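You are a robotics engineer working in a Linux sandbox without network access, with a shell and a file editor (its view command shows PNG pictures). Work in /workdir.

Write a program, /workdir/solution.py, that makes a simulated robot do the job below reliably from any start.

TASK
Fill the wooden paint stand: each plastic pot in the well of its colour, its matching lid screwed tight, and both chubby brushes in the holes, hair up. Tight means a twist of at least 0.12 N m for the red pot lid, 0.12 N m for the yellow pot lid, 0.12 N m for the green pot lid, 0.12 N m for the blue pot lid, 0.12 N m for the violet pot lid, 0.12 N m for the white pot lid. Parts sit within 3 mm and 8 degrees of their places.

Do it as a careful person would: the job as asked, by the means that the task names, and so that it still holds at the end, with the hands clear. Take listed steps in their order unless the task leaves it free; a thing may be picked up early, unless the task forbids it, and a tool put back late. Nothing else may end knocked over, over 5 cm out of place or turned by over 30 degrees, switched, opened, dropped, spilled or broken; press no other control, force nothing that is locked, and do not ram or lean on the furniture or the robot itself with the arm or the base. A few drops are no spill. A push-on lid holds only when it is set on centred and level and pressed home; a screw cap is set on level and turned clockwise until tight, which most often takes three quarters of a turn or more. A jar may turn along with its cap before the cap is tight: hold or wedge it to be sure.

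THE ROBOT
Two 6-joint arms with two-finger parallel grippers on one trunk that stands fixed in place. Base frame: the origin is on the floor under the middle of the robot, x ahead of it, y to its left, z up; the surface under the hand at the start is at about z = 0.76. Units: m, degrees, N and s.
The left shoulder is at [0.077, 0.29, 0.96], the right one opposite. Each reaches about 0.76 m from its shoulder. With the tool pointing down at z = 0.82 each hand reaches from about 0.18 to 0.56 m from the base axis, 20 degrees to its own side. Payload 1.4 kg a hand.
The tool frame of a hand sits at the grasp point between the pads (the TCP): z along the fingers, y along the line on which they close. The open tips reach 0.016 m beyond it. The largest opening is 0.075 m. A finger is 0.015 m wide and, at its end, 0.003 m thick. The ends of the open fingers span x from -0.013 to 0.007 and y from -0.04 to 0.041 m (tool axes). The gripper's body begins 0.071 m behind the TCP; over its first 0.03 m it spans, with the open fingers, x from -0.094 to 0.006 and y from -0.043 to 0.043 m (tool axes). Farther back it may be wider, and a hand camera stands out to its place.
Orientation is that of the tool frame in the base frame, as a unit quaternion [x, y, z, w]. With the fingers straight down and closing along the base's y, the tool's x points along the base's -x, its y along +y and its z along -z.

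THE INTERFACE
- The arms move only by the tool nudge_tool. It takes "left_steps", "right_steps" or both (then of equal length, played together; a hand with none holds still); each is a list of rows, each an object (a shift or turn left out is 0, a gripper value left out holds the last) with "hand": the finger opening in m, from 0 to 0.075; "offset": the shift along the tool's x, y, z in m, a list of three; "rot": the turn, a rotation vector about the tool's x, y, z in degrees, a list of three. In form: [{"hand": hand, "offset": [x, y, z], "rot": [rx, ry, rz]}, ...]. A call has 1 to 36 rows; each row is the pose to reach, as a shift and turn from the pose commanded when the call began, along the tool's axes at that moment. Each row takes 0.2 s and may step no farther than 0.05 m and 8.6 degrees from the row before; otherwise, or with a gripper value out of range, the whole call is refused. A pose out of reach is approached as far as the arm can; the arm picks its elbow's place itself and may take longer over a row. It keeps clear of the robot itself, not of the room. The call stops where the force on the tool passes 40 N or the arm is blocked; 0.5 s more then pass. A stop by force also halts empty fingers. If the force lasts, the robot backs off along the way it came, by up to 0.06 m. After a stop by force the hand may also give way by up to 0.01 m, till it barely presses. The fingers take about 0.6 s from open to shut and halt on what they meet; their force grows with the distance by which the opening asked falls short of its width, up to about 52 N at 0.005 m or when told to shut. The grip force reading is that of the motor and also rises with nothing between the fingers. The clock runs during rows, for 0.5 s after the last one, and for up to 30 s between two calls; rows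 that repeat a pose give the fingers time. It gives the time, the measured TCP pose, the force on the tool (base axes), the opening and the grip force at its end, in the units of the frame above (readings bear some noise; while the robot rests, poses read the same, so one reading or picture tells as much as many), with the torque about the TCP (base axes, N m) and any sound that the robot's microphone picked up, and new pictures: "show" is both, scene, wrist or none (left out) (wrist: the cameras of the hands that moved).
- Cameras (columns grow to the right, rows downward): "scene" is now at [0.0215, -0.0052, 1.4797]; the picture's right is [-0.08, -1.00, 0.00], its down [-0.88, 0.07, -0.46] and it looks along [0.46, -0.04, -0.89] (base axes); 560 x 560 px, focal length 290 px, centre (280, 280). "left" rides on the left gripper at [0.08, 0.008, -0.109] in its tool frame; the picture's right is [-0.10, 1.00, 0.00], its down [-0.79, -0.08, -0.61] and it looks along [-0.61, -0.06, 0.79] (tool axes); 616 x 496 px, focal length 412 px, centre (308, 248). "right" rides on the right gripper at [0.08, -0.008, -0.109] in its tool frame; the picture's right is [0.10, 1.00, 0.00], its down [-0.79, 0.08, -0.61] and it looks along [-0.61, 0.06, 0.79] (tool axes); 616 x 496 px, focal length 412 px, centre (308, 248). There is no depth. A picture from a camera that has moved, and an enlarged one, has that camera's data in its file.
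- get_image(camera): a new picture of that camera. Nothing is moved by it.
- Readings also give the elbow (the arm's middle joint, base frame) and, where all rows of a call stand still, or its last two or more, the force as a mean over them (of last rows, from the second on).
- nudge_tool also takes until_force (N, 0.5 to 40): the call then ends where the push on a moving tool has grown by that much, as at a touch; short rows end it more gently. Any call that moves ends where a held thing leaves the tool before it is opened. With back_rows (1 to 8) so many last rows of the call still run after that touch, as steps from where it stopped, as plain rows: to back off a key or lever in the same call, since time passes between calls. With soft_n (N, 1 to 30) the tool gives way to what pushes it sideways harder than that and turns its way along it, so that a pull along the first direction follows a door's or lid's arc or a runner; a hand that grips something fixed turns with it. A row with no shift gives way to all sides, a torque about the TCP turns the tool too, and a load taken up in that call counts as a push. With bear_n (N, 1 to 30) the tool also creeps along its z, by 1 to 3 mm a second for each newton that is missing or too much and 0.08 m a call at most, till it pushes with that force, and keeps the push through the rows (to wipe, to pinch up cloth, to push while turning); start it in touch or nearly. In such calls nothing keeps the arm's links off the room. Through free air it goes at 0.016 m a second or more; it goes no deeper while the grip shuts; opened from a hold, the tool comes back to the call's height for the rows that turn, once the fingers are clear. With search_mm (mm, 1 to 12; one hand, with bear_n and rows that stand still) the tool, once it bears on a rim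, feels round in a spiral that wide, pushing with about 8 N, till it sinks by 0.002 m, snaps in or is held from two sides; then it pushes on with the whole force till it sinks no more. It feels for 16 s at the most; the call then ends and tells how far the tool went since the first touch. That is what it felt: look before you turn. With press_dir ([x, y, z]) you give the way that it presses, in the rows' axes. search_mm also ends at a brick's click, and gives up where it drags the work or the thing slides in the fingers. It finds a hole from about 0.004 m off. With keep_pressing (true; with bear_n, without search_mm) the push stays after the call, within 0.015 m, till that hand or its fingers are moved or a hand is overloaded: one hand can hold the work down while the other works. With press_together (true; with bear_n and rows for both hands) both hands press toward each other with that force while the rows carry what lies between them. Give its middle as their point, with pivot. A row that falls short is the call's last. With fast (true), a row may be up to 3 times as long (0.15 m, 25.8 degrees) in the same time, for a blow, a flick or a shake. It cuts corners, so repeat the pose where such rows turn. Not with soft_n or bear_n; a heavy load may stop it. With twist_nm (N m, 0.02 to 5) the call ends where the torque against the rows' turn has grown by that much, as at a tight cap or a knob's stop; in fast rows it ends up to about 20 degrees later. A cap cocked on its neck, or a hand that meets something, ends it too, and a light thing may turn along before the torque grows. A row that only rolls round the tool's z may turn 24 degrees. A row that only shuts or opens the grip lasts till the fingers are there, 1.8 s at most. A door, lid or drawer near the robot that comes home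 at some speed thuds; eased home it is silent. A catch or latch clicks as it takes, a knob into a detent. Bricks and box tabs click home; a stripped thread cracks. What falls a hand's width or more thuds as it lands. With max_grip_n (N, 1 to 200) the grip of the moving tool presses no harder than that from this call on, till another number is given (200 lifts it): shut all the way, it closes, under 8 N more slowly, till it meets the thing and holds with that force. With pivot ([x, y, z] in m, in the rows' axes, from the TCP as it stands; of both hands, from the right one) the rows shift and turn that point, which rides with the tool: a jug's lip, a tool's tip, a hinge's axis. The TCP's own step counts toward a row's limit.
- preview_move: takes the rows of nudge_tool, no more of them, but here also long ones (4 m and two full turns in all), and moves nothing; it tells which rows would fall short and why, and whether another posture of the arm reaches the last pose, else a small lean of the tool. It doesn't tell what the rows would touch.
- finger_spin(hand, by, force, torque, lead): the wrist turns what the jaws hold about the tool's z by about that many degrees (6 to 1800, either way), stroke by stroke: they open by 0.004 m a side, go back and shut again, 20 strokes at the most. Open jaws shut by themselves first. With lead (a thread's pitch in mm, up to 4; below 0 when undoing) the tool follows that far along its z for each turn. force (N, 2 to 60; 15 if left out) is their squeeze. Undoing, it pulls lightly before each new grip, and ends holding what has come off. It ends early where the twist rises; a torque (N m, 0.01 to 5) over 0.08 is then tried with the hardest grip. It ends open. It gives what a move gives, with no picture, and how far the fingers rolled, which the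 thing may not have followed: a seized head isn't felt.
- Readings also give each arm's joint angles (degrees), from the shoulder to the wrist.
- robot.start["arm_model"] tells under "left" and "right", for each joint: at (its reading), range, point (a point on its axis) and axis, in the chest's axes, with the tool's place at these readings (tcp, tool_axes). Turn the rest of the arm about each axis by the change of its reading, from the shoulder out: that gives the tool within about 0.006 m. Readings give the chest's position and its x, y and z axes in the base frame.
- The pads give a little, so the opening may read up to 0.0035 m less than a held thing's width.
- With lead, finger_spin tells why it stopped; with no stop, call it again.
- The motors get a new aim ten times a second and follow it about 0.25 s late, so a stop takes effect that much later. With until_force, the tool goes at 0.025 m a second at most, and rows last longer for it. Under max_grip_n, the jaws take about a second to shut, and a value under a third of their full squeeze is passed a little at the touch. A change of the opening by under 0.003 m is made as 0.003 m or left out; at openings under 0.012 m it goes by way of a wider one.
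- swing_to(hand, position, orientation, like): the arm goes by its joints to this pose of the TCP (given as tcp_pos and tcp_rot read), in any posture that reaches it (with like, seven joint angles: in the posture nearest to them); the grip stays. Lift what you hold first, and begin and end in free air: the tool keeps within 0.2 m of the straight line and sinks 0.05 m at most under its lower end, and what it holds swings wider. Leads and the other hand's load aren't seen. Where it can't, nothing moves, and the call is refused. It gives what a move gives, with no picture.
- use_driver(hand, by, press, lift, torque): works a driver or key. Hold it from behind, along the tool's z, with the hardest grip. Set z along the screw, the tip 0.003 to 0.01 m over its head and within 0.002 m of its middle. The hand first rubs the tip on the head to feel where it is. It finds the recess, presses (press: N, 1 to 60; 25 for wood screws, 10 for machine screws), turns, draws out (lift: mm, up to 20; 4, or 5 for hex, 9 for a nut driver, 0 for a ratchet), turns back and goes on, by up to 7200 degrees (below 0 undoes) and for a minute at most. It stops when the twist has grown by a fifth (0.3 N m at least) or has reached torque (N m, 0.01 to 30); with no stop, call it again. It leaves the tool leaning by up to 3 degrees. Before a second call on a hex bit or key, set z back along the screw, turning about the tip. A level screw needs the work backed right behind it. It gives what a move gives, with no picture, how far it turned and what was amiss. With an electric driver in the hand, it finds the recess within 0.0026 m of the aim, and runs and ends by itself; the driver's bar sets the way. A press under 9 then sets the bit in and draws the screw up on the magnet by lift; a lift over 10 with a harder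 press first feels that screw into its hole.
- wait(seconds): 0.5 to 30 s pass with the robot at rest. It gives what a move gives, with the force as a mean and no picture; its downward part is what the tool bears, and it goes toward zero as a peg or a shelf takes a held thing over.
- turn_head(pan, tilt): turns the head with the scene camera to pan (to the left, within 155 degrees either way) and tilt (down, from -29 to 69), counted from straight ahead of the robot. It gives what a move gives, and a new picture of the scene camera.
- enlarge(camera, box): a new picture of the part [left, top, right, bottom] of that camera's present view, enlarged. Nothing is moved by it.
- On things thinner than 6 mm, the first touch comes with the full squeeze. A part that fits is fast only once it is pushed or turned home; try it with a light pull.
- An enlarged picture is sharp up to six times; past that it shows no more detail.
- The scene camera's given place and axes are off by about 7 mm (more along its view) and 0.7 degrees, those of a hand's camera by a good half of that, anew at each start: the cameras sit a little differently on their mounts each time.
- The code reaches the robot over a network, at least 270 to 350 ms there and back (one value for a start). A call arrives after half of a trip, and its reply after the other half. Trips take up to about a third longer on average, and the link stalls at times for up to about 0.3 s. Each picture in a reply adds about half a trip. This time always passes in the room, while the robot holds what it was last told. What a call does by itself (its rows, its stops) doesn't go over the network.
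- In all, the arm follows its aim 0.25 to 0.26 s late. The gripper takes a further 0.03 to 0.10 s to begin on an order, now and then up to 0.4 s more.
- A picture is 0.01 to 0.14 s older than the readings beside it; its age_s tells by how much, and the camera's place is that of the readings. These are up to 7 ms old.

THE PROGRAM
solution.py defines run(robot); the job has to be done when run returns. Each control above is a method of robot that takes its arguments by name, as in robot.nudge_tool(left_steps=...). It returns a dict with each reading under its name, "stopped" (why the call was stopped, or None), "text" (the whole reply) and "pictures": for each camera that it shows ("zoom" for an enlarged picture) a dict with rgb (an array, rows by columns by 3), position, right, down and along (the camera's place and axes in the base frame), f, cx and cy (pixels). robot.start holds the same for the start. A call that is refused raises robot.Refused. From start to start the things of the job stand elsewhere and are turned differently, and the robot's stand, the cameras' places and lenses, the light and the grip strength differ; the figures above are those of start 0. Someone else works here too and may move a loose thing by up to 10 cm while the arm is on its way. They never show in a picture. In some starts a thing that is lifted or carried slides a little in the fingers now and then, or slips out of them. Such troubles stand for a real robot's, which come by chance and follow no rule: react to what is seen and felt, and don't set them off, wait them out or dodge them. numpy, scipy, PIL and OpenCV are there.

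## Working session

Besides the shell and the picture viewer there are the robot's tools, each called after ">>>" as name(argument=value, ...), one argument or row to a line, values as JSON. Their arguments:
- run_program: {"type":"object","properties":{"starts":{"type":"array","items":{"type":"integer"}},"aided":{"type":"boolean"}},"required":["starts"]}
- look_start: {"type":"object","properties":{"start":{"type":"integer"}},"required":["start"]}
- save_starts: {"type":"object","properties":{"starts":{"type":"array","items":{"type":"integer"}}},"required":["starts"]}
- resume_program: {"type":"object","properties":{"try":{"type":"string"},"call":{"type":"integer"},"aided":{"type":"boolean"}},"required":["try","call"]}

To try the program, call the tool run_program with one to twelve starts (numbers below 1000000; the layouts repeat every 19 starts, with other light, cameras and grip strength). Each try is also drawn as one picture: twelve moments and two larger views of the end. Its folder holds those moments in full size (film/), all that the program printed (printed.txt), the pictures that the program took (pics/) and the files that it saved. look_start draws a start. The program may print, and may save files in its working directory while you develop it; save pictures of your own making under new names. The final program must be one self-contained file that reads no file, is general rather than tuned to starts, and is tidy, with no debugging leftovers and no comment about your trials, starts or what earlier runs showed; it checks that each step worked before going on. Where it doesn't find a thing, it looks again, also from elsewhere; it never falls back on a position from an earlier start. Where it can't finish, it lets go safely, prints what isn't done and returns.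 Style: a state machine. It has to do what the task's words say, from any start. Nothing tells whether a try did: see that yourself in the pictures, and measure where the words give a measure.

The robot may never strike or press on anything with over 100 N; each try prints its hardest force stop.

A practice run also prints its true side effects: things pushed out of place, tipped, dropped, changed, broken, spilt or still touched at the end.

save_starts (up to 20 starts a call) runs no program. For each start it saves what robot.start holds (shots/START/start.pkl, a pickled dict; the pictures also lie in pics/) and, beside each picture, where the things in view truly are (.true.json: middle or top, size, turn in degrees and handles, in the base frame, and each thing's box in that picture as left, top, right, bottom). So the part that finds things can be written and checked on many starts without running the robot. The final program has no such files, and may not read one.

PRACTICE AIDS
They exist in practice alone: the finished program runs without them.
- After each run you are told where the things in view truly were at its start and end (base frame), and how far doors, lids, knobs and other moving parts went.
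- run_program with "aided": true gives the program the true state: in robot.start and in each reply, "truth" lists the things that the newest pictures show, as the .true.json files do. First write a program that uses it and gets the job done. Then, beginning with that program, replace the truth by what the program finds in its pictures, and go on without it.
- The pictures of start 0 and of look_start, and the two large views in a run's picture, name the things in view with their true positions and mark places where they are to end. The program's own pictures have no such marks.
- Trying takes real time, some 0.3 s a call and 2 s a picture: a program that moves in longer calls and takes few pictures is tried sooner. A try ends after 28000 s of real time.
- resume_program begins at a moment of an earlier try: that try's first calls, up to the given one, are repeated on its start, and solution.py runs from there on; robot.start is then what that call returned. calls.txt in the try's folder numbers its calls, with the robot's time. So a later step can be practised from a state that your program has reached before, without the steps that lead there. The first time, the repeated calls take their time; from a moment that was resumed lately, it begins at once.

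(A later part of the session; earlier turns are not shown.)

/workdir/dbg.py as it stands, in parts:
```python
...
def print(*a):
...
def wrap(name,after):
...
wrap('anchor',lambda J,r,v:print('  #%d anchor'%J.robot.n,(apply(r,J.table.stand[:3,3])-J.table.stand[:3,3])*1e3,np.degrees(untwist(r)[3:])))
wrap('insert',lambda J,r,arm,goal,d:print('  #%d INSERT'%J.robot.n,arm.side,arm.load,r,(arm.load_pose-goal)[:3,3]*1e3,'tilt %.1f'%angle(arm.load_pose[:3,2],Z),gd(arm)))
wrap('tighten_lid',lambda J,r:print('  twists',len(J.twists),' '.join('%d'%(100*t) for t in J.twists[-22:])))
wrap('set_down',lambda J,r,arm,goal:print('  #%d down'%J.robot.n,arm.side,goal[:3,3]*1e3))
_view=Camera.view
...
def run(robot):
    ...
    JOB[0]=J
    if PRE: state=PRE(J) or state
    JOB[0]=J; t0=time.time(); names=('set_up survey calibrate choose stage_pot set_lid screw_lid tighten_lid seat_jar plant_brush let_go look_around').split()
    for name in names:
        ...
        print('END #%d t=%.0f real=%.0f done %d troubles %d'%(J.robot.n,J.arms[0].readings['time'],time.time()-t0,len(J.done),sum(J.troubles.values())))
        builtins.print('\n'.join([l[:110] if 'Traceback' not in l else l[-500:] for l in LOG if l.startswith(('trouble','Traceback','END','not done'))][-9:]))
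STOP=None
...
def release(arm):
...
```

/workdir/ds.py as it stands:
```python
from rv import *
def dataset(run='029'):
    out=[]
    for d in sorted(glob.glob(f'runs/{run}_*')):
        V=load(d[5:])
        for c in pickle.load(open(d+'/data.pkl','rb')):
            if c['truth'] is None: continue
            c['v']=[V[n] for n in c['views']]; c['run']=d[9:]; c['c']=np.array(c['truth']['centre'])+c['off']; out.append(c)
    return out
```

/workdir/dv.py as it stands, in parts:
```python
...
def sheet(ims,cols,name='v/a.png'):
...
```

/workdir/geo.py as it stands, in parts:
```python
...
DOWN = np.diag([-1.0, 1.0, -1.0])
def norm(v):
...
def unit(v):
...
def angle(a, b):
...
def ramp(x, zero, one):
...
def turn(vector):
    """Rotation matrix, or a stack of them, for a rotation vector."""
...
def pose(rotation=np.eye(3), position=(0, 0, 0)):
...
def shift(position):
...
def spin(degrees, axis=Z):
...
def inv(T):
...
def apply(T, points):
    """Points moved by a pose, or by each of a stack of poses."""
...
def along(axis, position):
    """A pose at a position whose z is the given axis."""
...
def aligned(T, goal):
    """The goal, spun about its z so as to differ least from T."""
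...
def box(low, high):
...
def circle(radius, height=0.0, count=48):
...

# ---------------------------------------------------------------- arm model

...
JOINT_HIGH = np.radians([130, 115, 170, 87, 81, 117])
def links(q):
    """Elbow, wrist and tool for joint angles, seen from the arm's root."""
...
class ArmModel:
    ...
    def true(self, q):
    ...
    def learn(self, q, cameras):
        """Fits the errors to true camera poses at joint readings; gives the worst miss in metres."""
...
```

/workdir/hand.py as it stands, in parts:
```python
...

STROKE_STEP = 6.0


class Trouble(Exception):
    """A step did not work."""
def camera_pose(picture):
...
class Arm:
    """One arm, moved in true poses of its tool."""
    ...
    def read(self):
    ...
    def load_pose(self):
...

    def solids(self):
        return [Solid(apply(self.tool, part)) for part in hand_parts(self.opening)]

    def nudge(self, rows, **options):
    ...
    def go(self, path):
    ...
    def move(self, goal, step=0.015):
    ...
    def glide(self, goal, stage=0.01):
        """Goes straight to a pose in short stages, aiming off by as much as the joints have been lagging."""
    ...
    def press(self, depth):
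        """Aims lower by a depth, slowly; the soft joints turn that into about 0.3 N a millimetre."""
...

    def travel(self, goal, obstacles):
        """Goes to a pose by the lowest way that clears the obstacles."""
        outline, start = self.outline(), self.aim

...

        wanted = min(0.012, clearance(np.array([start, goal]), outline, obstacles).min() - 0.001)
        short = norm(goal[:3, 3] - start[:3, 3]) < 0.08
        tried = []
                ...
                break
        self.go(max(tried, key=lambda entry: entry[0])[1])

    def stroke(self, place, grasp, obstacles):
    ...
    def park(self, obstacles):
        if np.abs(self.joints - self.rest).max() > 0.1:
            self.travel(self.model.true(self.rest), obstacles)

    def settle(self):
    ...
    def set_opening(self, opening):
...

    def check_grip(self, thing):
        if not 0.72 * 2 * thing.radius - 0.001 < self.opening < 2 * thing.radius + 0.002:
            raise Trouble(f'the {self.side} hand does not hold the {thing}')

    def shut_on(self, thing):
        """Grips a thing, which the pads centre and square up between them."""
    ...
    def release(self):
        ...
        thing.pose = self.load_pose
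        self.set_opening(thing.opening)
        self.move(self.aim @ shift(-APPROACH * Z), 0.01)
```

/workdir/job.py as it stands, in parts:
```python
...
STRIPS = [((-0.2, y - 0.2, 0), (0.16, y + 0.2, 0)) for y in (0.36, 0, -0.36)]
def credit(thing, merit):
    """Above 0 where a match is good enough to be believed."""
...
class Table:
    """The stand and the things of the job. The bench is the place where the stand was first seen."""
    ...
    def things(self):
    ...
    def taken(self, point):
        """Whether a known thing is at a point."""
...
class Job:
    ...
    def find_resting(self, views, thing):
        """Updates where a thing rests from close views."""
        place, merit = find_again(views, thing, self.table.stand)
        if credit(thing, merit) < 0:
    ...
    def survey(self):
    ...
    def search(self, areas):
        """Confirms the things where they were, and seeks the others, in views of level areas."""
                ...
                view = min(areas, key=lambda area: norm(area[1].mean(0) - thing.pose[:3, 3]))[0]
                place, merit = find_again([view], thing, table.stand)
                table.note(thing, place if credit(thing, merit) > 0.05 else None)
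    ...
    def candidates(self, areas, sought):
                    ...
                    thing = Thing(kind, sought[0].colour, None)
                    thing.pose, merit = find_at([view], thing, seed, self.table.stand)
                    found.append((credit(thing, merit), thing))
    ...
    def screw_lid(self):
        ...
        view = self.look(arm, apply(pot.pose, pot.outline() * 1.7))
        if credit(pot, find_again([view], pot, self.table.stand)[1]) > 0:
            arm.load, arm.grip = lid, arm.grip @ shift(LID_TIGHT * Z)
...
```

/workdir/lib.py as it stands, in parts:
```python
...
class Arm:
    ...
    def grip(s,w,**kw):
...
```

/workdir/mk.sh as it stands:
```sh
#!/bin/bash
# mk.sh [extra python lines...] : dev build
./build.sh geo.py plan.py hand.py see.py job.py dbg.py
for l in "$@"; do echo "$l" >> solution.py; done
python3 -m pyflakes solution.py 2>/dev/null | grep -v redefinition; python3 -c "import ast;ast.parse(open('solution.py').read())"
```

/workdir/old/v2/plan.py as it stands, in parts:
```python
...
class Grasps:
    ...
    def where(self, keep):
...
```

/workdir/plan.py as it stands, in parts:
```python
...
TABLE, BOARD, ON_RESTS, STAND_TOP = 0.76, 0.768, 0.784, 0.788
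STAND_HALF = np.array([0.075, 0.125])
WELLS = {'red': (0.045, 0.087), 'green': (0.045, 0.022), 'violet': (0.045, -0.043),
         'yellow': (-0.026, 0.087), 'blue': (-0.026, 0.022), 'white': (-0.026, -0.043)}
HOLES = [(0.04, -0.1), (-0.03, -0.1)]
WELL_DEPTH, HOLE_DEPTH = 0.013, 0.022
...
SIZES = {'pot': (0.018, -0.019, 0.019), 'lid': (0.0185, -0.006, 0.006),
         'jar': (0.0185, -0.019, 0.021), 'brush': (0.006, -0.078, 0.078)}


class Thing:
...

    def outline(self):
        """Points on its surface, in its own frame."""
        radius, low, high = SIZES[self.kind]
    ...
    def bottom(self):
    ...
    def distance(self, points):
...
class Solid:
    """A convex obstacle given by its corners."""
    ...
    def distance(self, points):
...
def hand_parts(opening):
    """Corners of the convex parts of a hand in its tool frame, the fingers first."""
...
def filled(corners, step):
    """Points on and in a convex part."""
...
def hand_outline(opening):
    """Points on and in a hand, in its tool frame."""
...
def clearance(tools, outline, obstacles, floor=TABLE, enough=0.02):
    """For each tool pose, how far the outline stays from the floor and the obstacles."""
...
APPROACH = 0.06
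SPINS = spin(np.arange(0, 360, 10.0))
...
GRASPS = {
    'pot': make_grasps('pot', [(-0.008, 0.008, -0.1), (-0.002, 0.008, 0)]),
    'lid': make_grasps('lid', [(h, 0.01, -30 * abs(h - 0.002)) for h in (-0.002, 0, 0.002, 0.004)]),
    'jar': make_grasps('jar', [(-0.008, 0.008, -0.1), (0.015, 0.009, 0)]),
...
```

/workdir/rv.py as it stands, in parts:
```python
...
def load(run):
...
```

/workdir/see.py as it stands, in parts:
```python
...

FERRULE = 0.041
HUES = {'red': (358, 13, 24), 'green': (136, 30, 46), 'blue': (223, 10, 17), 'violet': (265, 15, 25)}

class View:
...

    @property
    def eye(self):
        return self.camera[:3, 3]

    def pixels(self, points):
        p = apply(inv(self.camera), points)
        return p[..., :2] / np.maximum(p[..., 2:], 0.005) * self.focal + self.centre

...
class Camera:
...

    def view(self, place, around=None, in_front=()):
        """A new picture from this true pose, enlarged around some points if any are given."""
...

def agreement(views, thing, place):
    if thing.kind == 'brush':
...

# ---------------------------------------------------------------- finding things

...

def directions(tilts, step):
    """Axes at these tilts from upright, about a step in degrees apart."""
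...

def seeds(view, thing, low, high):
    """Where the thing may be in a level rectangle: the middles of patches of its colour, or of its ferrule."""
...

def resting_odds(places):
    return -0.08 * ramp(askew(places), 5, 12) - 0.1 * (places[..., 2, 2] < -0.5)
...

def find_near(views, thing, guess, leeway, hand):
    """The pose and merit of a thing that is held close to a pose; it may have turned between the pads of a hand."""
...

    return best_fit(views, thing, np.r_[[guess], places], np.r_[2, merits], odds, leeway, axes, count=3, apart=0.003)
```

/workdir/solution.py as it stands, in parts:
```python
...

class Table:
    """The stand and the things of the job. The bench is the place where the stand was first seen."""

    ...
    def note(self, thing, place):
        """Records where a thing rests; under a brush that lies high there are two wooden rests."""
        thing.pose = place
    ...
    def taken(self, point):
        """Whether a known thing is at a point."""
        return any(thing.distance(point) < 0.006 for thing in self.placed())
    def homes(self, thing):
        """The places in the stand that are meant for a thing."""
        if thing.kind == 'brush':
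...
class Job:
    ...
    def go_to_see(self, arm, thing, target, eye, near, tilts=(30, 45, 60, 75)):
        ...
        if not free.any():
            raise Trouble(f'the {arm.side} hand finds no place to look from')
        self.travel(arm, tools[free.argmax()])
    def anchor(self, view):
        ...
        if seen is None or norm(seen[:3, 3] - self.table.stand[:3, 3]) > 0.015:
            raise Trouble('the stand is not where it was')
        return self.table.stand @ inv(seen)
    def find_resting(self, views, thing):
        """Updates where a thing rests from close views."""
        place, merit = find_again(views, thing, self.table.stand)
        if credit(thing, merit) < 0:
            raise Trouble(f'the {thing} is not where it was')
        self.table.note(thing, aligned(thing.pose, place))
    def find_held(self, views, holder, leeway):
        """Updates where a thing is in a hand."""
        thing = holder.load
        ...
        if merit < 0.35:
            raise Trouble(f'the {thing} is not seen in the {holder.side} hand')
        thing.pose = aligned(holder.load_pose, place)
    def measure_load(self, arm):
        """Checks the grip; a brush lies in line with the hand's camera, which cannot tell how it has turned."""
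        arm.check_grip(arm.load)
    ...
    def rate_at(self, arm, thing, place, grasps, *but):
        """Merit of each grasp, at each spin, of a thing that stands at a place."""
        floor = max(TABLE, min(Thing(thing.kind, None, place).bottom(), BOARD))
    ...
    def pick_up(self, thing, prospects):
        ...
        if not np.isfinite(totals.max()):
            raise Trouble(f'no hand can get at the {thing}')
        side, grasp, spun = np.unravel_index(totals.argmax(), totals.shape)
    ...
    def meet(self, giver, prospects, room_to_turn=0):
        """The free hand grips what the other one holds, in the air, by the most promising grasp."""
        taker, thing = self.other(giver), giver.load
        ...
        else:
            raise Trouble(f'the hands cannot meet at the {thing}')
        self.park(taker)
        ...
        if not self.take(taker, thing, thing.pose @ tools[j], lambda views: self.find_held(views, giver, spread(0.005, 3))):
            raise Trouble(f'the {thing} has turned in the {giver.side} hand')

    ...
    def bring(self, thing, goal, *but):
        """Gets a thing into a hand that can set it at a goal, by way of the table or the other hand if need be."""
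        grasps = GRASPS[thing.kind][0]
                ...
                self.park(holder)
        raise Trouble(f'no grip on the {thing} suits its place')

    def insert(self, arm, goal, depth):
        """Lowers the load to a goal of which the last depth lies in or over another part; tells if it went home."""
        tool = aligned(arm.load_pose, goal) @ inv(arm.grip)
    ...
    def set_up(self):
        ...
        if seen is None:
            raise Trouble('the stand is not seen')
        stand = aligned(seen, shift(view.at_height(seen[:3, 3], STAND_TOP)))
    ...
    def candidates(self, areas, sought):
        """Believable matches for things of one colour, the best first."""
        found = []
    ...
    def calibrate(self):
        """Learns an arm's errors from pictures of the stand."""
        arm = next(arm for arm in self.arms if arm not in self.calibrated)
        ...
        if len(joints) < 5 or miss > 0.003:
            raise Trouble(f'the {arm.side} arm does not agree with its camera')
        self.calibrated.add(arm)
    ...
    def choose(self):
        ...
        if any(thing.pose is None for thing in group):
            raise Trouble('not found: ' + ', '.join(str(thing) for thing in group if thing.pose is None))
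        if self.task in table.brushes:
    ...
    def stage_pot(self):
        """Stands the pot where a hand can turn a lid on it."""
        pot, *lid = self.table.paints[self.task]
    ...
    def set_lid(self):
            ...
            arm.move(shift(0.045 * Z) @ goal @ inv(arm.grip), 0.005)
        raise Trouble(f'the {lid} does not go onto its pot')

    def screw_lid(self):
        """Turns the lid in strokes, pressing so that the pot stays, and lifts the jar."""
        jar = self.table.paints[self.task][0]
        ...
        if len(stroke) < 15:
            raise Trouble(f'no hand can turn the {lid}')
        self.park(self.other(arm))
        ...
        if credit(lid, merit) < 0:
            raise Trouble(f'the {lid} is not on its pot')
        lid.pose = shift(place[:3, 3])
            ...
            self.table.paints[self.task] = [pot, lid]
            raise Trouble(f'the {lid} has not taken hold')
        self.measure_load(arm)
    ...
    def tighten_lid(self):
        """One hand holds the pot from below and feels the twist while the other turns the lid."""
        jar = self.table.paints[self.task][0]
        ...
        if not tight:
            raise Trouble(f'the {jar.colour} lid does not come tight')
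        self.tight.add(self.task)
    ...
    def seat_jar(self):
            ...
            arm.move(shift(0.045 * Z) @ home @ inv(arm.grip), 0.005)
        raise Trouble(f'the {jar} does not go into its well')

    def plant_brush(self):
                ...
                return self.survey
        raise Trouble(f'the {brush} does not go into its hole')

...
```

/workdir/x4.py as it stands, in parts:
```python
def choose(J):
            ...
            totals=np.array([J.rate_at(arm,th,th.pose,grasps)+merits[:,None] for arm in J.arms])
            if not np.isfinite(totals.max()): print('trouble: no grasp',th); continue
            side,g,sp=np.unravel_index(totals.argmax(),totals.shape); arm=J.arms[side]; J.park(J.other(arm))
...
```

```bash
cd /workdir && python3 - <<'E'
s=open('see.py').read()
a=s.index("def agreement"); b=s.index("# ---------------------------------------------------------------- finding things")
s=s[:a]+'''def agreement(view, thing, places):
    """For each pose: how well the thing's paints agree with a view."""
    if thing.kind == 'brush':
        return match_brush(view, places)
    return np.hstack([match_round(view, looks_of(thing), place[:3, 3], place[None, :3, 2], 0.002)[1] for place in places])


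def best_fit(views, thing, places, merits, odds, leeway, axes=np.eye(3), count=4):
    """Fits the most promising of some poses; gives the best pose and its merit.

    A pose ranks higher the more of the pictures it explains and the better its odds are.
    """
    radius, low, high = SIZES[thing.kind]

    def rank(places, merits, views):
        slants = np.radians([angle(places[..., :3, 2], view.eye - places[..., :3, 3]) for view in views])
        return (merits + odds(places) - 0.2) * (np.pi * radius * np.abs(np.cos(slants)) + 2 * (high - low) * np.sin(slants)).mean(0) ** 0.5

    found, ranks = [], rank(places, merits, views[:1])
    while len(found) < count and ranks.max() > 0:
        guess = places[ranks.argmax()]
        ranks[(angle(places[:, :3, 2], guess[:3, 2]) < 12) & (norm(places[:, :3, 3] - guess[:3, 3]) < 0.005)] = 0
        if len(views) > 1:
            depths = np.linspace(-0.015, 0.015, 11)
            deeper = shift(depths[:, None] * unit(guess[:3, 3] - views[0].eye)) @ guess
            guess = deeper[(agreement(views[1], thing, deeper) - 5 * np.abs(depths)).argmax()]
        place, support, _ = fit(views, looks_of(thing), guess, leeway, axes)
        found.append((place, (support + np.mean([agreement(view, thing, place[None]) for view in views])) / 2))
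    return max(found, key=lambda entry: rank(*entry, views), default=(None, 0))


'''+s[b:]
a=s.index("def resting_odds"); b=s.index("def find_near")
s=s[:a]+'''def floor_under(view, thing, place, stand):
    """The height of what a thing rests on: the stand, a wooden board, rests on that or, also if it leans, the table."""
    if (np.abs(apply(inv(stand), place[:3, 3])[:2]) < STAND_HALF).all():
        return STAND_TOP
    pixels = view.pixels(circle(0.03, BOARD) + place[:3, 3] * [1, 1, 0])
    wood, table = (view.sample(view.like(paint), pixels[None]).sum() for paint in ('wood', 'table'))
    if wood < max(table, 8) or askew(place) > 9:
        return TABLE
    return ON_RESTS - thing.radius if thing.kind == 'brush' else BOARD


def find_on(views, thing, points, floor, known=None):
    """The pose and merit of a thing that rests on a floor near some points of the first view, or as it is known to."""
    view = views[0]
    if thing.kind == 'brush':
        nudges = shift(np.array([(0, y, z - FERRULE) for y in (-0.002, 0, 0.002) for z in (-0.004, 0, 0.004)]))
        lying = spin(np.arange(0, 360, 2.0)[:, None]) @ spin(90.0, Y) @ nudges
        places = (shift(view.at_height(np.array(points), floor + thing.radius))[:, None, None] @ lying).reshape(-1, 4, 4)
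        merits, turns = match_brush(view, places), [1.5, 1.5, 10]
    else:
        axes = directions([0, 14, 27], 14) if thing.kind == 'lid' else directions([0, 20, 90, 160, 180], 15)
        places, merits = match_round(view, looks_of(thing), view.at_height(points[0], floor + SIZES[thing.kind][2]), axes, 0.02)
        places, turns = resting(view, thing, places, floor), 9

    def odds(places):
        changed = 0 if known is None else ramp(angle(places[..., :3, 2], known[:3, 2]), 10, 40)
        return -0.05 * ramp(askew(places), 5, 12) - 0.1 * (places[..., 2, 2] < -0.5) - 0.05 * changed

    if known is not None:
        places, merits = np.r_[[known], places], np.r_[2, merits]
    return best_fit(views, thing, places, merits, odds, spread([0.02, 0.02, 0.003 * len(views) ** 2], turns), count=5)


def seat(view, thing, place, floor):
    """A pose from a single view, made to rest on a floor, and upright if it nearly is."""
    flat = angle(place[:3, 2], Z) < 7
    place = resting(view, thing, along(Z, place[:3, 3]) if flat else place, floor)
    return fit([view], looks_of(thing), place, spread([0.02, 0.02, 0.0015], 0.1 if flat else [2, 2, 5]), reach=0.0015)[0]


def find_at(view, thing, seed, stand, known=None):
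    """The pose and merit of a thing that rests near a point of a view from above."""
    place, merit = find_on([view], thing, [seed], floor_under(view, thing, shift(seed), stand), known)
    if place is None:
        return None, 0
    floor = floor_under(view, thing, place, stand)
    return seat(view, thing, place, floor), merit * ramp(abs(Thing(thing.kind, None, place).bottom() - floor), 0.03, 0.012)


def find_again(views, thing):
    """The pose and merit of a thing that should rest about where it was."""
    points = [thing.mark]
    if thing.kind == 'brush':
        points += list(seeds(views[0], thing, thing.mark - 0.035, thing.mark + 0.035)[:4])
    return find_on(views, thing, points, thing.bottom(), thing.pose)


'''+s[b:]
s=s.replace("odds, leeway, axes, count=3, apart=0.003)","odds, leeway, axes, count=3)")
s=s.replace("FERRULE = 0.041\n","")
open('see.py','w').write(s)
s=open('plan.py').read()
s=s.replace("'brush': (0.006, -0.078, 0.078)}\n","'brush': (0.006, -0.078, 0.078)}\nFERRULE = 0.041\n")
s=s.replace('''    def outline(self):
        """Points on its surface''','''    @property
    def mark(self):
        """The point by which it is spotted."""
        return apply(self.pose, FERRULE * Z * (self.kind == 'brush'))

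    def outline(self):
        """Points on its surface''')
open('plan.py','w').write(s)
s=open('job.py').read()
s=s.replace("place, merit = find_again(views, thing, self.table.stand)","place, merit = find_again(views, thing)")
s=s.replace("place, merit = find_again([view], thing, table.stand)","place, merit = find_at(view, thing, thing.mark, table.stand, thing.pose)")
s=s.replace("find_at([view], thing, seed, self.table.stand)","find_at(view, thing, seed, self.table.stand)")
s=s.replace("find_again([view], pot, self.table.stand)","find_again([view], pot)")
open('job.py','w').write(s)
E
sed -i 's/find_again(vs,th,c\[.stand.\])/find_again(vs,th)/' t23.py; export OMP_NUM_THREADS=1 OPENBLAS_NUM_THREADS=1; python3 t23.py
```

```text
7 chubby brush 1.2 mm 1 deg m 0.72 | 4.9 mm 0 deg m 0.76
28 yellow pot 8.9 mm 30 deg m 0.72 | 7.6 mm 30 deg m 0.67
29 white pot 5.7 mm 7 deg m 0.80 | 4.1 mm 7 deg m 0.86
34 chubby brush 8.5 mm 2 deg m 0.78 | 7.7 mm 0 deg m 0.79
35 chubby brush 11.2 mm 3 deg m 0.73 | 1.7 mm 0 deg m 0.72
48 chubby brush 4.8 mm 0 deg m 0.78 | 2.5 mm 0 deg m 0.80
49 chubby brush 14.4 mm 3 deg m 0.74 | 0.3 mm 0 deg m 0.70
60 red pot 4.6 mm 1 deg m 0.72 | 6.3 mm 1 deg m 0.54
63 chubby brush 13.8 mm 4 deg m 0.71 | 0.8 mm 0 deg m 0.72
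76 chubby brush 9.0 mm 2 deg m 0.61 | 5.3 mm 0 deg m 0.68
90 chubby brush 19.2 mm 1 deg m 0.71 | 14.4 mm 1 deg m 0.76
104 chubby brush 8.2 mm 0 deg m 0.78 | 5.8 mm 0 deg m 0.79
pot merit pct [[0.64, 0.73, 0.82], [0.54, 0.73, 0.81]] err [3.  0.6]
lid merit pct [[0.83, 0.88, 0.92], [0.83, 0.86, 0.91]] err [2.5 0.1]
brush merit pct [[0.61, 0.66, 0.74], [0.67, 0.68, 0.76]] err [7.4 1.3]
46.05924677848816
```

```bash
cd /workdir && cat > t22.py <<'E'
from ds import *
D=dataset(); R=pickle.load(open('refs.pkl','rb')); O=pickle.load(open('o23.pkl','rb'))
ids=list(map(int,sys.argv[1:]))
for i in ids: print(i,'vs truth',[((o[3][:3,3]-D[i]['c'])*1e3).round(1) for o in O[i]],'prior',((D[i]['prior'][:3,3]-D[i]['c'])*1e3).round(1))
sheet([show(v,[((D[i]['kind'],D[i]['colour']),O[i][1][3],0)],w=310,text=str(i)) for i in ids for v in D[i]['v']],4)
E
python3 t22.py 34 76 90 104 7 63
```

```text
34 vs truth [array([11.5, -1.4,  0.2]), array([10.9,  1. ,  0.7])] prior [-0.1 -0.1 -0.1]
76 vs truth [array([ 6.5,  1.5, -1.2]), array([ 2.8,  0.3, -2.4])] prior [-2.1 -0.5 -0.4]
90 vs truth [array([17.4,  6.6, -0.9]), array([13.3,  2. ,  1.5])] prior [ 3.1  0.2 -1.4]
104 vs truth [array([ 7.4, -1. ,  0.8]), array([5.6, 1.9, 0.2])] prior [-1.4 -0.4 -0.2]
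7 vs truth [array([-3.1, -3.8,  0.8]), array([ 2.1, -4. , -0. ])] prior [-2.5  0.3 -0.3]
63 vs truth [array([13.5,  0.8,  0.4]), array([-0.5, -2.5, -0.4])] prior [-0.7  0.1 -0.3]
```

View /workdir/v/a.png

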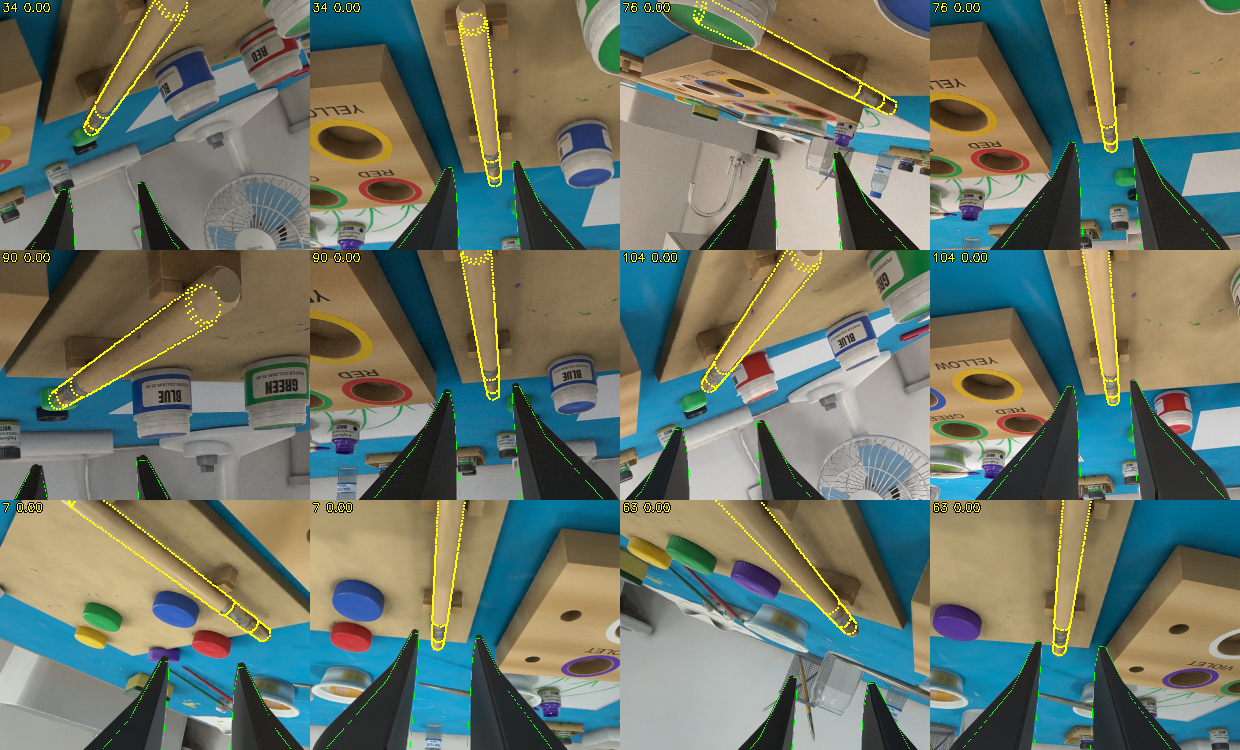

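```bash
cd /workdir && python3 - <<'E'
s=open('see.py').read()
s=s.replace("""        changed = 0 if known is None else ramp(angle(places[..., :3, 2], known[:3, 2]), 10, 40)
""","""        changed = 0 if known is None else ramp(angle(places[..., :3, 2], known[:3, 2]), 10, 40) + ramp(norm((places - known)[..., :3, 3]), 0.004, 0.016)
""")
s=s.replace("spread([0.02, 0.02, 0.003 * len(views) ** 2], turns)","spread([0.005, 0.005, 0.002 * len(views) ** 2], turns)")
open('see.py','w').write(s)
E
cat > t24.py <<'E'
from ds import *
import multiprocessing as mp
from job import *
def one(d):
    V=load(d[5:]); S=pickle.load(open(glob.glob(d+'/state_*survey.pkl')[0],'rb')); data=pickle.load(open(d+'/data.pkl','rb'))
    J=Job.__new__(Job); J.table=T=Table(S['table']['stand']); J.done=J.covered=J.tight=set()
    corners=[apply(T.bench,box(*s)) for s in STRIPS]; areas=list(zip([V[n] for n in (7,8,9)],corners))
    import job; log=[]
    def cr(thing,m): log.append((thing,m)); return credit(thing,m)
    job.credit=cr; t=time.time(); J.search(areas); t=time.time()-t; out=[]
    for th in T.things():
        cs=[c for c in data if c['kind']==th.kind and c['colour']==th.colour and c['truth']]
        if th.pose is None: out.append((d[9:],str(th),'LOST')); continue
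        c=min(cs,key=lambda c:norm(c['truth']['centre']+c['off']-th.pose[:3,3])); e=(th.pose[:3,3]-c['truth']['centre']-c['off'])*1e3
        m=max(m for x,m in log if x.pose is th.pose); other=max([m for x,m in log if x.kind==th.kind and x.colour==th.colour and x.pose is not None and not T.taken(x.pose[:3,3])],default=0)
        out.append((d[9:],str(th),e,angle(th.pose[:3,2],Z),c['truth']['tilt'],m,other))
    return out,t
if __name__=='__main__':
    R=mp.Pool(2).map(one,sorted(glob.glob('runs/029_*'))); print([round(r[1]) for r in R]); O=[o for r in R for o in r[0]]
    for o in O:
        if len(o)<4: print(o)
        elif norm(o[2])>6 or abs(o[3]-o[4])>8 or o[6]>o[5]-.15: print(o[0],o[1],o[2].round(1),'tilt %.0f/%d m %.2f other %.2f'%o[3:])
    for k in('pot','lid','brush'):
        a=np.array([o[5:] for o in O if k in o[1] and len(o)>3]); print(k,np.percentile(a[:,0],[0,10,50]).round(2),'false',np.percentile(a[:,1],[50,90,100]).round(2))
E
export OMP_NUM_THREADS=1 OPENBLAS_NUM_THREADS=1; python3 t23.py; python3 t24.py
```

```text
20 chubby brush 10.2 mm 1 deg m 0.81 | 6.3 mm 0 deg m 0.80
28 yellow pot 8.3 mm 30 deg m 0.72 | 7.5 mm 31 deg m 0.67
29 white pot 6.6 mm 7 deg m 0.80 | 4.1 mm 7 deg m 0.86
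76 chubby brush 8.7 mm 2 deg m 0.61 | 5.7 mm 0 deg m 0.69
90 chubby brush 23.9 mm 1 deg m 0.68 | 15.2 mm 0 deg m 0.79
104 chubby brush 9.7 mm 1 deg m 0.79 | 9.8 mm 0 deg m 0.78
pot merit pct [[0.63, 0.74, 0.83], [0.64, 0.73, 0.82]] err [2.3 0.6]
lid merit pct [[0.83, 0.87, 0.92], [0.83, 0.85, 0.91]] err [2.2 0.1]
brush merit pct [[0.61, 0.65, 0.72], [0.67, 0.68, 0.74]] err [4.7 1.4]
37.81688904762268multiprocessing.pool.RemoteTraceback: 
"""
Traceback (most recent call last):
  File "/workdir/t24.py", line 7, in one
    corners=[apply(T.bench,box(*s)) for s in STRIPS]; areas=list(zip([V[n] for n in (7,8,9)],corners))
                                                                      ~^^^
KeyError: 9
"""

The above exception was the direct cause of the following exception:

Traceback (most recent call last):
  File "/workdir/t24.py", line 19, in <module>
    R=mp.Pool(2).map(one,sorted(glob.glob('runs/029_*'))); print([round(r[1]) for r in R]); O=[o for r in R for o in r[0]]
KeyError: 9
```

```bash
cd /workdir && sed -i 's/for n in (7,8,9)\]/for n in sorted(V)[1:4]]/' t24.py; export OMP_NUM_THREADS=1 OPENBLAS_NUM_THREADS=1; python3 t24.py
```

```text
[22, 22, 27, 24, 27, 24, 26, 28]
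start19 white pot [ 4.9  2.7 -3.8] tilt 94/20 m 0.89 other 0.85
start23 red pot [-5.7 -6.   8.5] tilt 92/90 m 0.92 other 0.00
start28 white lid [-1.1  1.1  0.6] tilt 18/18 m 0.96 other 0.82
start29 white pot [-2.4 -0.9  1. ] tilt 20/19 m 0.93 other 0.87
start34 green pot [ 1.7  1.5 -8. ] tilt 0/0 m 0.86 other 0.54
start34 yellow pot [ 1.1  3.7 -7.9] tilt 0/0 m 0.84 other 0.37
start35 green lid [-6.1  1.2 -0. ] tilt 0/0 m 0.98 other 0.60
start35 violet lid [-6.5  0.3 -0. ] tilt 0/0 m 0.98 other 0.69
start35 yellow lid [-7.2 -0.   0.8] tilt 27/27 m 0.95 other 0.46
start35 blue lid [-6.3  1.8 -0.5] tilt 15/17 m 0.96 other 0.50
start35 white pot [ 5.4 -0.7  0. ] tilt 0/0 m 0.92 other 0.88
pot [0.67 0.81 0.88] false [0.55 0.68 0.88]
lid [0.92 0.95 0.97] false [0.59 0.74 0.82]
brush [0.77 0.8  0.86] false [0.46 0.48 0.49]
```

```bash
cd /workdir && cat > t25.py <<'E'
from ds import *
from job import *
ims=[]
for run in ('029_start19','029_start29','029_start35','029_start28'):
    V=load(run); S=pickle.load(open(glob.glob('runs/'+run+'/state_*survey.pkl')[0],'rb'))
    J=Job.__new__(Job); J.table=T=Table(S['table']['stand'])
    for k,c,P in S['table']['things']:
        if c in T.paints and c!='white': T.paints[c][k=='lid'].pose=P
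    corners=[apply(T.bench,box(*s)) for s in STRIPS]; vs=[V[n] for n in sorted(V)[1:4]]; F=[]
    kind='lid' if '28' in run else 'pot'
    for v,cs in zip(vs,corners):
        for seed in seeds(v,Thing(kind,'white',None),cs.min(0),cs.max(0)):
            if not T.taken(seed):
                P,m=find_at(v,Thing(kind,'white',None),seed,T.stand)
                if P is not None: F.append((m,P,v))
    for m,P,v in sorted(F,key=lambda f:-f[0])[:4]:
        c=v.pixels(P[:3,3]); w=View(dict(rgb=cv2.warpAffine((v.rgb*255).astype(np.uint8),np.array([[4,0,160-4*c[0]],[0,4,128-4*c[1]]]),(320,256),flags=cv2.INTER_CUBIC),f=v.focal*4,cx=4*(v.centre[0]-c[0])+160.5,cy=4*(v.centre[1]-c[1])+128.5),v.camera)
        ims.append(show(w,[((kind,'white'),P,m)],w=300,text=run[9:]+str(((P-T.stand)[:2,3]*1e3).round())))
sheet(ims,4)
E
python3 t25.py
```

```text
(no output)
```

View /workdir/v/a.png

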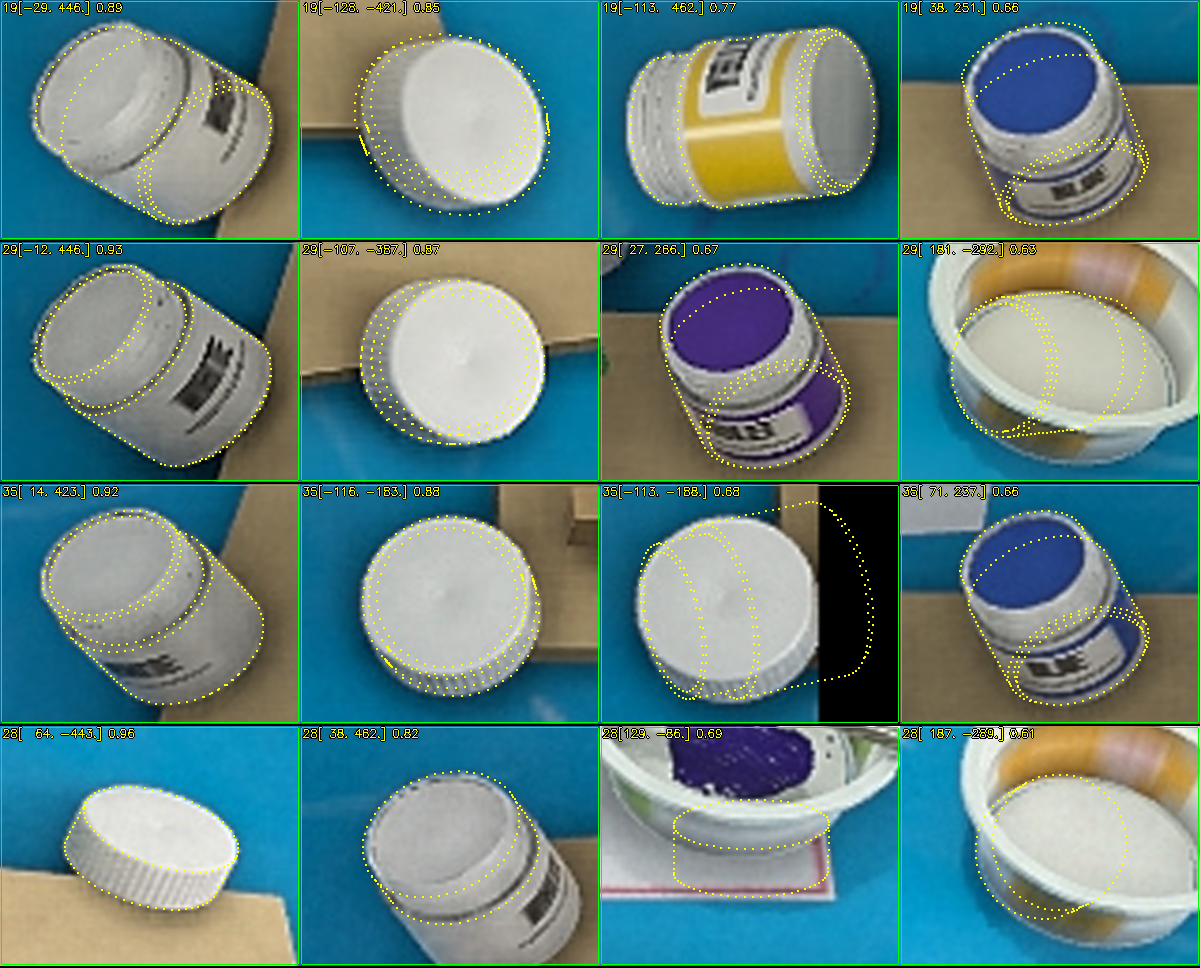

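```bash
cd /workdir && python3 - <<'E'
s=open('hand.py').read()
s=s.replace("""    def solids(self):
        return [Solid(apply(self.tool, part)) for part in hand_parts(self.opening)]
""","""    def parts(self):
        \"\"\"Corners of the convex parts of the hand and the arm.\"\"\"
        joints = [*apply(self.model.root, [0 * Z, *links(self.joints)[:2]]), apply(self.tool, WRIST_FROM_TOOL + 0.04 * Z)]
        ball = 0.048 * directions([0, 60, 120, 180], 60)
        return [apply(self.tool, part) for part in hand_parts(self.opening)] + [np.r_[a + ball, b + ball] for a, b in zip(joints, joints[1:])]
""")
s=s.replace("STROKE_STEP = 6.0\n","STROKE_STEP = 6.0\nWRIST_FROM_TOOL = np.array([-0.044, 0, -0.24])\n").replace("arms\n\n\nSTROKE","arms\n\nSTROKE")
s=s.replace("""    def travel(self, goal, obstacles):
        \"\"\"Goes to a pose by the lowest way that clears the obstacles.\"\"\"""","""    def travel(self, goal, obstacles, must=False):
        \"\"\"Goes to a pose by the lowest way that clears the obstacles, or by the best one if it must.\"\"\"""")
s=s.replace("""        wanted = min(0.012, clearance(np.array([start, goal]), outline, obstacles).min() - 0.001)
""","""        ends = clearance(np.array([start, goal]), outline, obstacles)
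        wanted = min(0.012, ends.min() - 0.001)
""")
s=s.replace("""        self.go(max(tried, key=lambda entry: entry[0])[1])
""","""        gap, path = max(tried, key=lambda entry: entry[0])
        if gap < min(0, ends[0]) - 0.004 and not must:
            raise Trouble(f'the {self.side} arm finds no free way')
        self.go(path)
""")
s=s.replace("self.travel(self.model.true(self.rest), obstacles)","self.travel(self.model.true(self.rest), obstacles, True)")
s=s.replace("""    def check_grip(self, thing):
        if not 0.72 * 2 * thing.radius - 0.001 < self.opening < 2 * thing.radius + 0.002:
""","""    def fits(self, thing):
        return 0.72 * 2 * thing.radius - 0.001 < self.opening < 2 * thing.radius + 0.002

    def check_grip(self, thing):
        if not self.fits(thing):
""")
s=s.replace("""        self.set_opening(thing.opening)
        self.move(self.aim @ shift(-APPROACH * Z), 0.01)
""","""        self.withdraw(thing.opening)

    def withdraw(self, opening):
        self.set_opening(opening)
        self.move(self.aim @ shift(-APPROACH * Z), 0.01)
""")
open('hand.py','w').write(s)
s=open('see.py').read()
a=s.index("def directions"); b=s.index("def seeds")
d=s[a:b]; s=s[:a]+s[b:]
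s=s.replace('''    def view(self, place, around=None, in_front=()):''','''    def shows(self, place, in_front, points):
        """For each point, 0 to 1: whether a picture from a pose would show it."""
        view = View(self.first, place, in_front)
        return view.sample(view.open, view.pixels(points).reshape(-1, points.shape[-2], 2)).reshape(points.shape[:-1])

    def view(self, place, around=None, in_front=()):''')
s=s.rstrip('\n')+'''


def find_home(view, thing, home):
    """The pose and merit of a thing that should stand in its place in the stand, where it can only lean."""
    foot = home @ shift((SIZES[thing.kind][1] + 0.01) * Z)
    places = shift(foot[:3, 3]) @ along(directions([0, 2, 4], 2), np.zeros(3)) @ inv(foot) @ home
    place = places[agreement(view, thing, places).argmax()]
    place, support, _ = fit([view], looks_of(thing), place, spread([0.002, 0.002, 0.001], 3), reach=0.002)
    return place, (support + agreement(view, thing, place[None])[0]) / 2
'''
open('see.py','w').write(s)
s=open('geo.py').read()
s=s.replace("# ---------------------------------------------------------------- arm model",d+"# ---------------------------------------------------------------- arm model")
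open('geo.py','w').write(s)
E
cat > job.py <<'E'
from see import *

# ---------------------------------------------------------------- what is known of the table

TRUNK = Solid(box((-0.2, -0.45, 0.7), (0.162, 0.45, 0.865)))
USUAL_MERIT = {'pot': 0.88, 'lid': 0.92, 'jar': 0.86, 'brush': 0.84}


def credit(thing, merit):
    """Above 0 where a match in a wide view is good enough to be believed."""
    return merit - USUAL_MERIT[thing.kind] + 0.26


class Table:
    """The stand and the things of the job. The bench is the place where the stand was first seen."""

    def __init__(self, stand):
        self.bench = self.stand = stand
        self.paints = {colour: [Thing('pot', colour, None), Thing('lid', colour, None)] for colour in WELLS}
        self.brushes = [Thing('brush', 'chubby', None) for _ in HOLES]
        self.rests = {}

    def things(self):
        return [thing for group in (*self.paints.values(), self.brushes) for thing in group]

    def placed(self, *but):
        return [thing for thing in self.things() if thing.pose is not None and thing not in but]

    def obstacles(self, *but):
        stand = Solid(apply(self.stand, box((*-STAND_HALF, TABLE - STAND_TOP), (*STAND_HALF, 0))))
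        clutter = Solid(apply(self.bench, box((0.135, -0.7, -0.03), (0.5, 0.7, 0.012))))
        return [TRUNK, stand, clutter, *(rest for pair in self.rests.values() for rest in pair), *self.placed(*but)]

    def note(self, thing, place):
        """Records where a thing rests; under a brush that lies high there are two wooden rests."""
        thing.pose = place
        if thing.kind == 'brush' and place is not None and abs(place[2, 3] - ON_RESTS) < 0.007:
            frame = pose(np.array([place[:3, 2], np.cross(Z, place[:3, 2]), Z]).T, place[:3, 3] * [1, 1, 0])
            self.rests[thing] = [Solid(apply(frame, box((x - 0.005, -0.015, TABLE), (x + 0.005, 0.015, 0.782)))) for x in (-0.061, 0.019)]

    def taken(self, point, *but):
        """Whether a known thing is at a point."""
        return any(thing.distance(point) < 0.006 for thing in self.placed(*but))

    def homes(self, thing):
        """The places in the stand that are meant for a thing."""
        if thing.kind == 'brush':
            return [self.stand @ shift([*hole, -SIZES['brush'][1] - HOLE_DEPTH]) for hole in HOLES]
        return [self.stand @ shift([*WELLS[thing.colour], -SIZES['pot'][1] - WELL_DEPTH])]

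    def strip(self):
        """Places on the free strip of the table between the boards, and how handy each is."""
        front = np.clip(0.26 - self.bench[0, 3], -0.135, -0.115)
        ways = np.array(list(product(front + np.arange(0, 0.21, 0.04), np.arange(-0.12, 0.121, 0.01), [TABLE - STAND_TOP])))
        places = self.bench @ shift(ways)
        free = self.obstacles()[1].distance(places[:, :3, 3] + 0.01 * Z) > 0.035
        return places[free], front - ways[free, 0]

    def spot(self, thing, wanted_y):
        """A pose for a thing to stand on the free strip."""
        places, handy = self.strip()
        places = places @ shift(-SIZES[thing.kind][1] * Z)
        room = np.min([other.distance(places[:, :3, 3]) for other in self.placed(thing)], 0, initial=1)
        return places[(handy + 10 * np.minimum(room, 0.075) - np.abs(places[:, 1, 3] - wanted_y)).argmax()]


# ---------------------------------------------------------------- the job

LID_SET, LID_TIGHT, NECK_DEPTH = 0.019, 0.015, 0.006
TABLE_TURNS, TWIST = 620, 0.35
CLOSE_MERIT = 0.52
PATIENCE = 9
CLEAR_SIGHT = np.array([-0.3, 0, 0.95])
CALIBRATION_VIEWS = [(0, 0, 0, 0.27), (70, 15, 60, 0.24), (0, 25, 0, 0.21), (-70, 15, -60, 0.24), (0, 15, 90, 0.19), (20, 15, -90, 0.19)]


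class Job:
    def __init__(self, robot):
        self.robot = robot
        readings = dict(robot.start)
        self.arms = [Arm(robot, side, readings) for side in ('left', 'right')]
        self.cameras = {name: Camera(robot, name) for name in ('scene', 'left', 'right')}
        self.table = self.head = self.task = None
        self.calibrated, self.done, self.covered, self.tight = set(), set(), set(), set()
        self.troubles = Counter()
        self.dice = np.random.default_rng(0)

    def other(self, arm):
        return self.arms[arm is self.arms[0]]

    def holder(self, thing):
        return next((arm for arm in self.arms if arm.load is thing), None)

    def obstacles(self, arm, *but):
        """What an arm has to keep clear of, the other arm included."""
        for each in self.arms:
            if each.load:
                each.load.pose = each.load_pose
        return (self.table.obstacles(arm.load, *but) if self.table else [TRUNK]) + [Solid(part) for part in self.other(arm).parts()]

    def travel(self, arm, goal):
        arm.travel(goal, self.obstacles(arm))

    def park(self, arm):
        arm.park(self.obstacles(arm))

    def varied(self, merits):
        """The merits, shaken up after trouble so that another way gets its turn."""
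        return merits + 0.12 * min(self.troubles[self.task], 4) * self.dice.random(merits.shape)

    # ------------------------------------------------------------ looking

    def view(self, name, camera, around, arms, parts, hiding):
        """A view, enlarged around some points, in which some arms, parts and things hide what lies behind them."""
        depth = 1 if around is None else apply(inv(camera), around.mean(0))[2] + 0.005
        limbs = [filled(part, 0.008) for arm in arms for part in arm.parts()]
        limbs = [points[(0.02 < ahead) & (ahead < depth)] for points in limbs for ahead in [apply(inv(camera), points)[:, 2]]]
        parts = parts + limbs + [apply(thing.pose, thing.outline() * 1.12) for thing in hiding]
        return self.cameras[name].view(camera, around, [part for part in parts if len(part) > 2])

    def look(self, arm, around=None, hiding=()):
        arm.settle()
        return self.view(arm.side, arm.camera, around, [self.other(arm)], arm.parts()[:5], hiding)

    def look_down(self, around, hiding=()):
        return self.view('scene', self.head, around, self.arms, [TRUNK.corners], hiding)

    def look_at(self, arm, thing, margin):
        return self.look(arm, (apply(thing.pose, thing.outline())[:, None] + circle(margin, 0, 4)).reshape(-1, 3))

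    def go_over(self, arm, point, yaw, lean, toward, height):
        """Brings a camera over a point, or as near as the arm can."""
        root = arm.model.root[:3, 3]
        bearing = np.degrees(np.arctan2(*(point - root)[1::-1]))
        tool = spin(bearing + toward) @ spin(-lean, Y) @ spin(yaw - toward) @ pose(DOWN)
        sight = apply(tool, unit(CLEAR_SIGHT))
        tool = shift(point + sight * -height / sight[2] * -1 - apply(tool, arm.model.mount[:3, 3])) @ tool
        while arm.model.margin(tool) < 4 and norm(tool[:2, 3] - root[:2]) > 0.2:
            tool[:2, 3] += 0.01 * unit(root[:2] - tool[:2, 3])
        self.travel(arm, tool)

    def go_to_see(self, arm, thing, points, eye, near, tilts):
        """Brings a camera to see some points at a thing from another side than an eye does, with the arm close to a pose."""
        target, mount, ways = points.mean(0), arm.model.mount, directions(tilts, 15)
        sight = pose(along(CLEAR_SIGHT, np.zeros(3))[:3, :3], mount[:3, 3])
        tools = along(-ways, target)[:, None] @ SPINS[::2] @ shift(-0.21 * Z) @ inv(sight)
        rays = points + np.linspace(0.1, 0.9, 17)[:, None, None, None] * (target + 0.21 * ways[:, None] - points)
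        open_air = ramp(np.min([obstacle.distance(rays.reshape(-1, 3)) for obstacle in self.obstacles(arm, thing)], 0), 0, 0.008)
        seen = open_air.reshape(rays.shape[:-1]).min(0)[:, None] * self.cameras[arm.side].shows(mount, hand_parts(arm.opening)[:5], apply(inv(tools), points))
        if thing.kind == 'brush':
            axis = thing.pose[:3, 2]
            apart = 90 - np.abs(90 - angle(np.cross(ways, axis), np.cross(eye - target, axis)))
            sides = ramp(apart, 10, 55) * ramp(norm(np.cross(ways, axis)), 0.4, 0.85)
        else:
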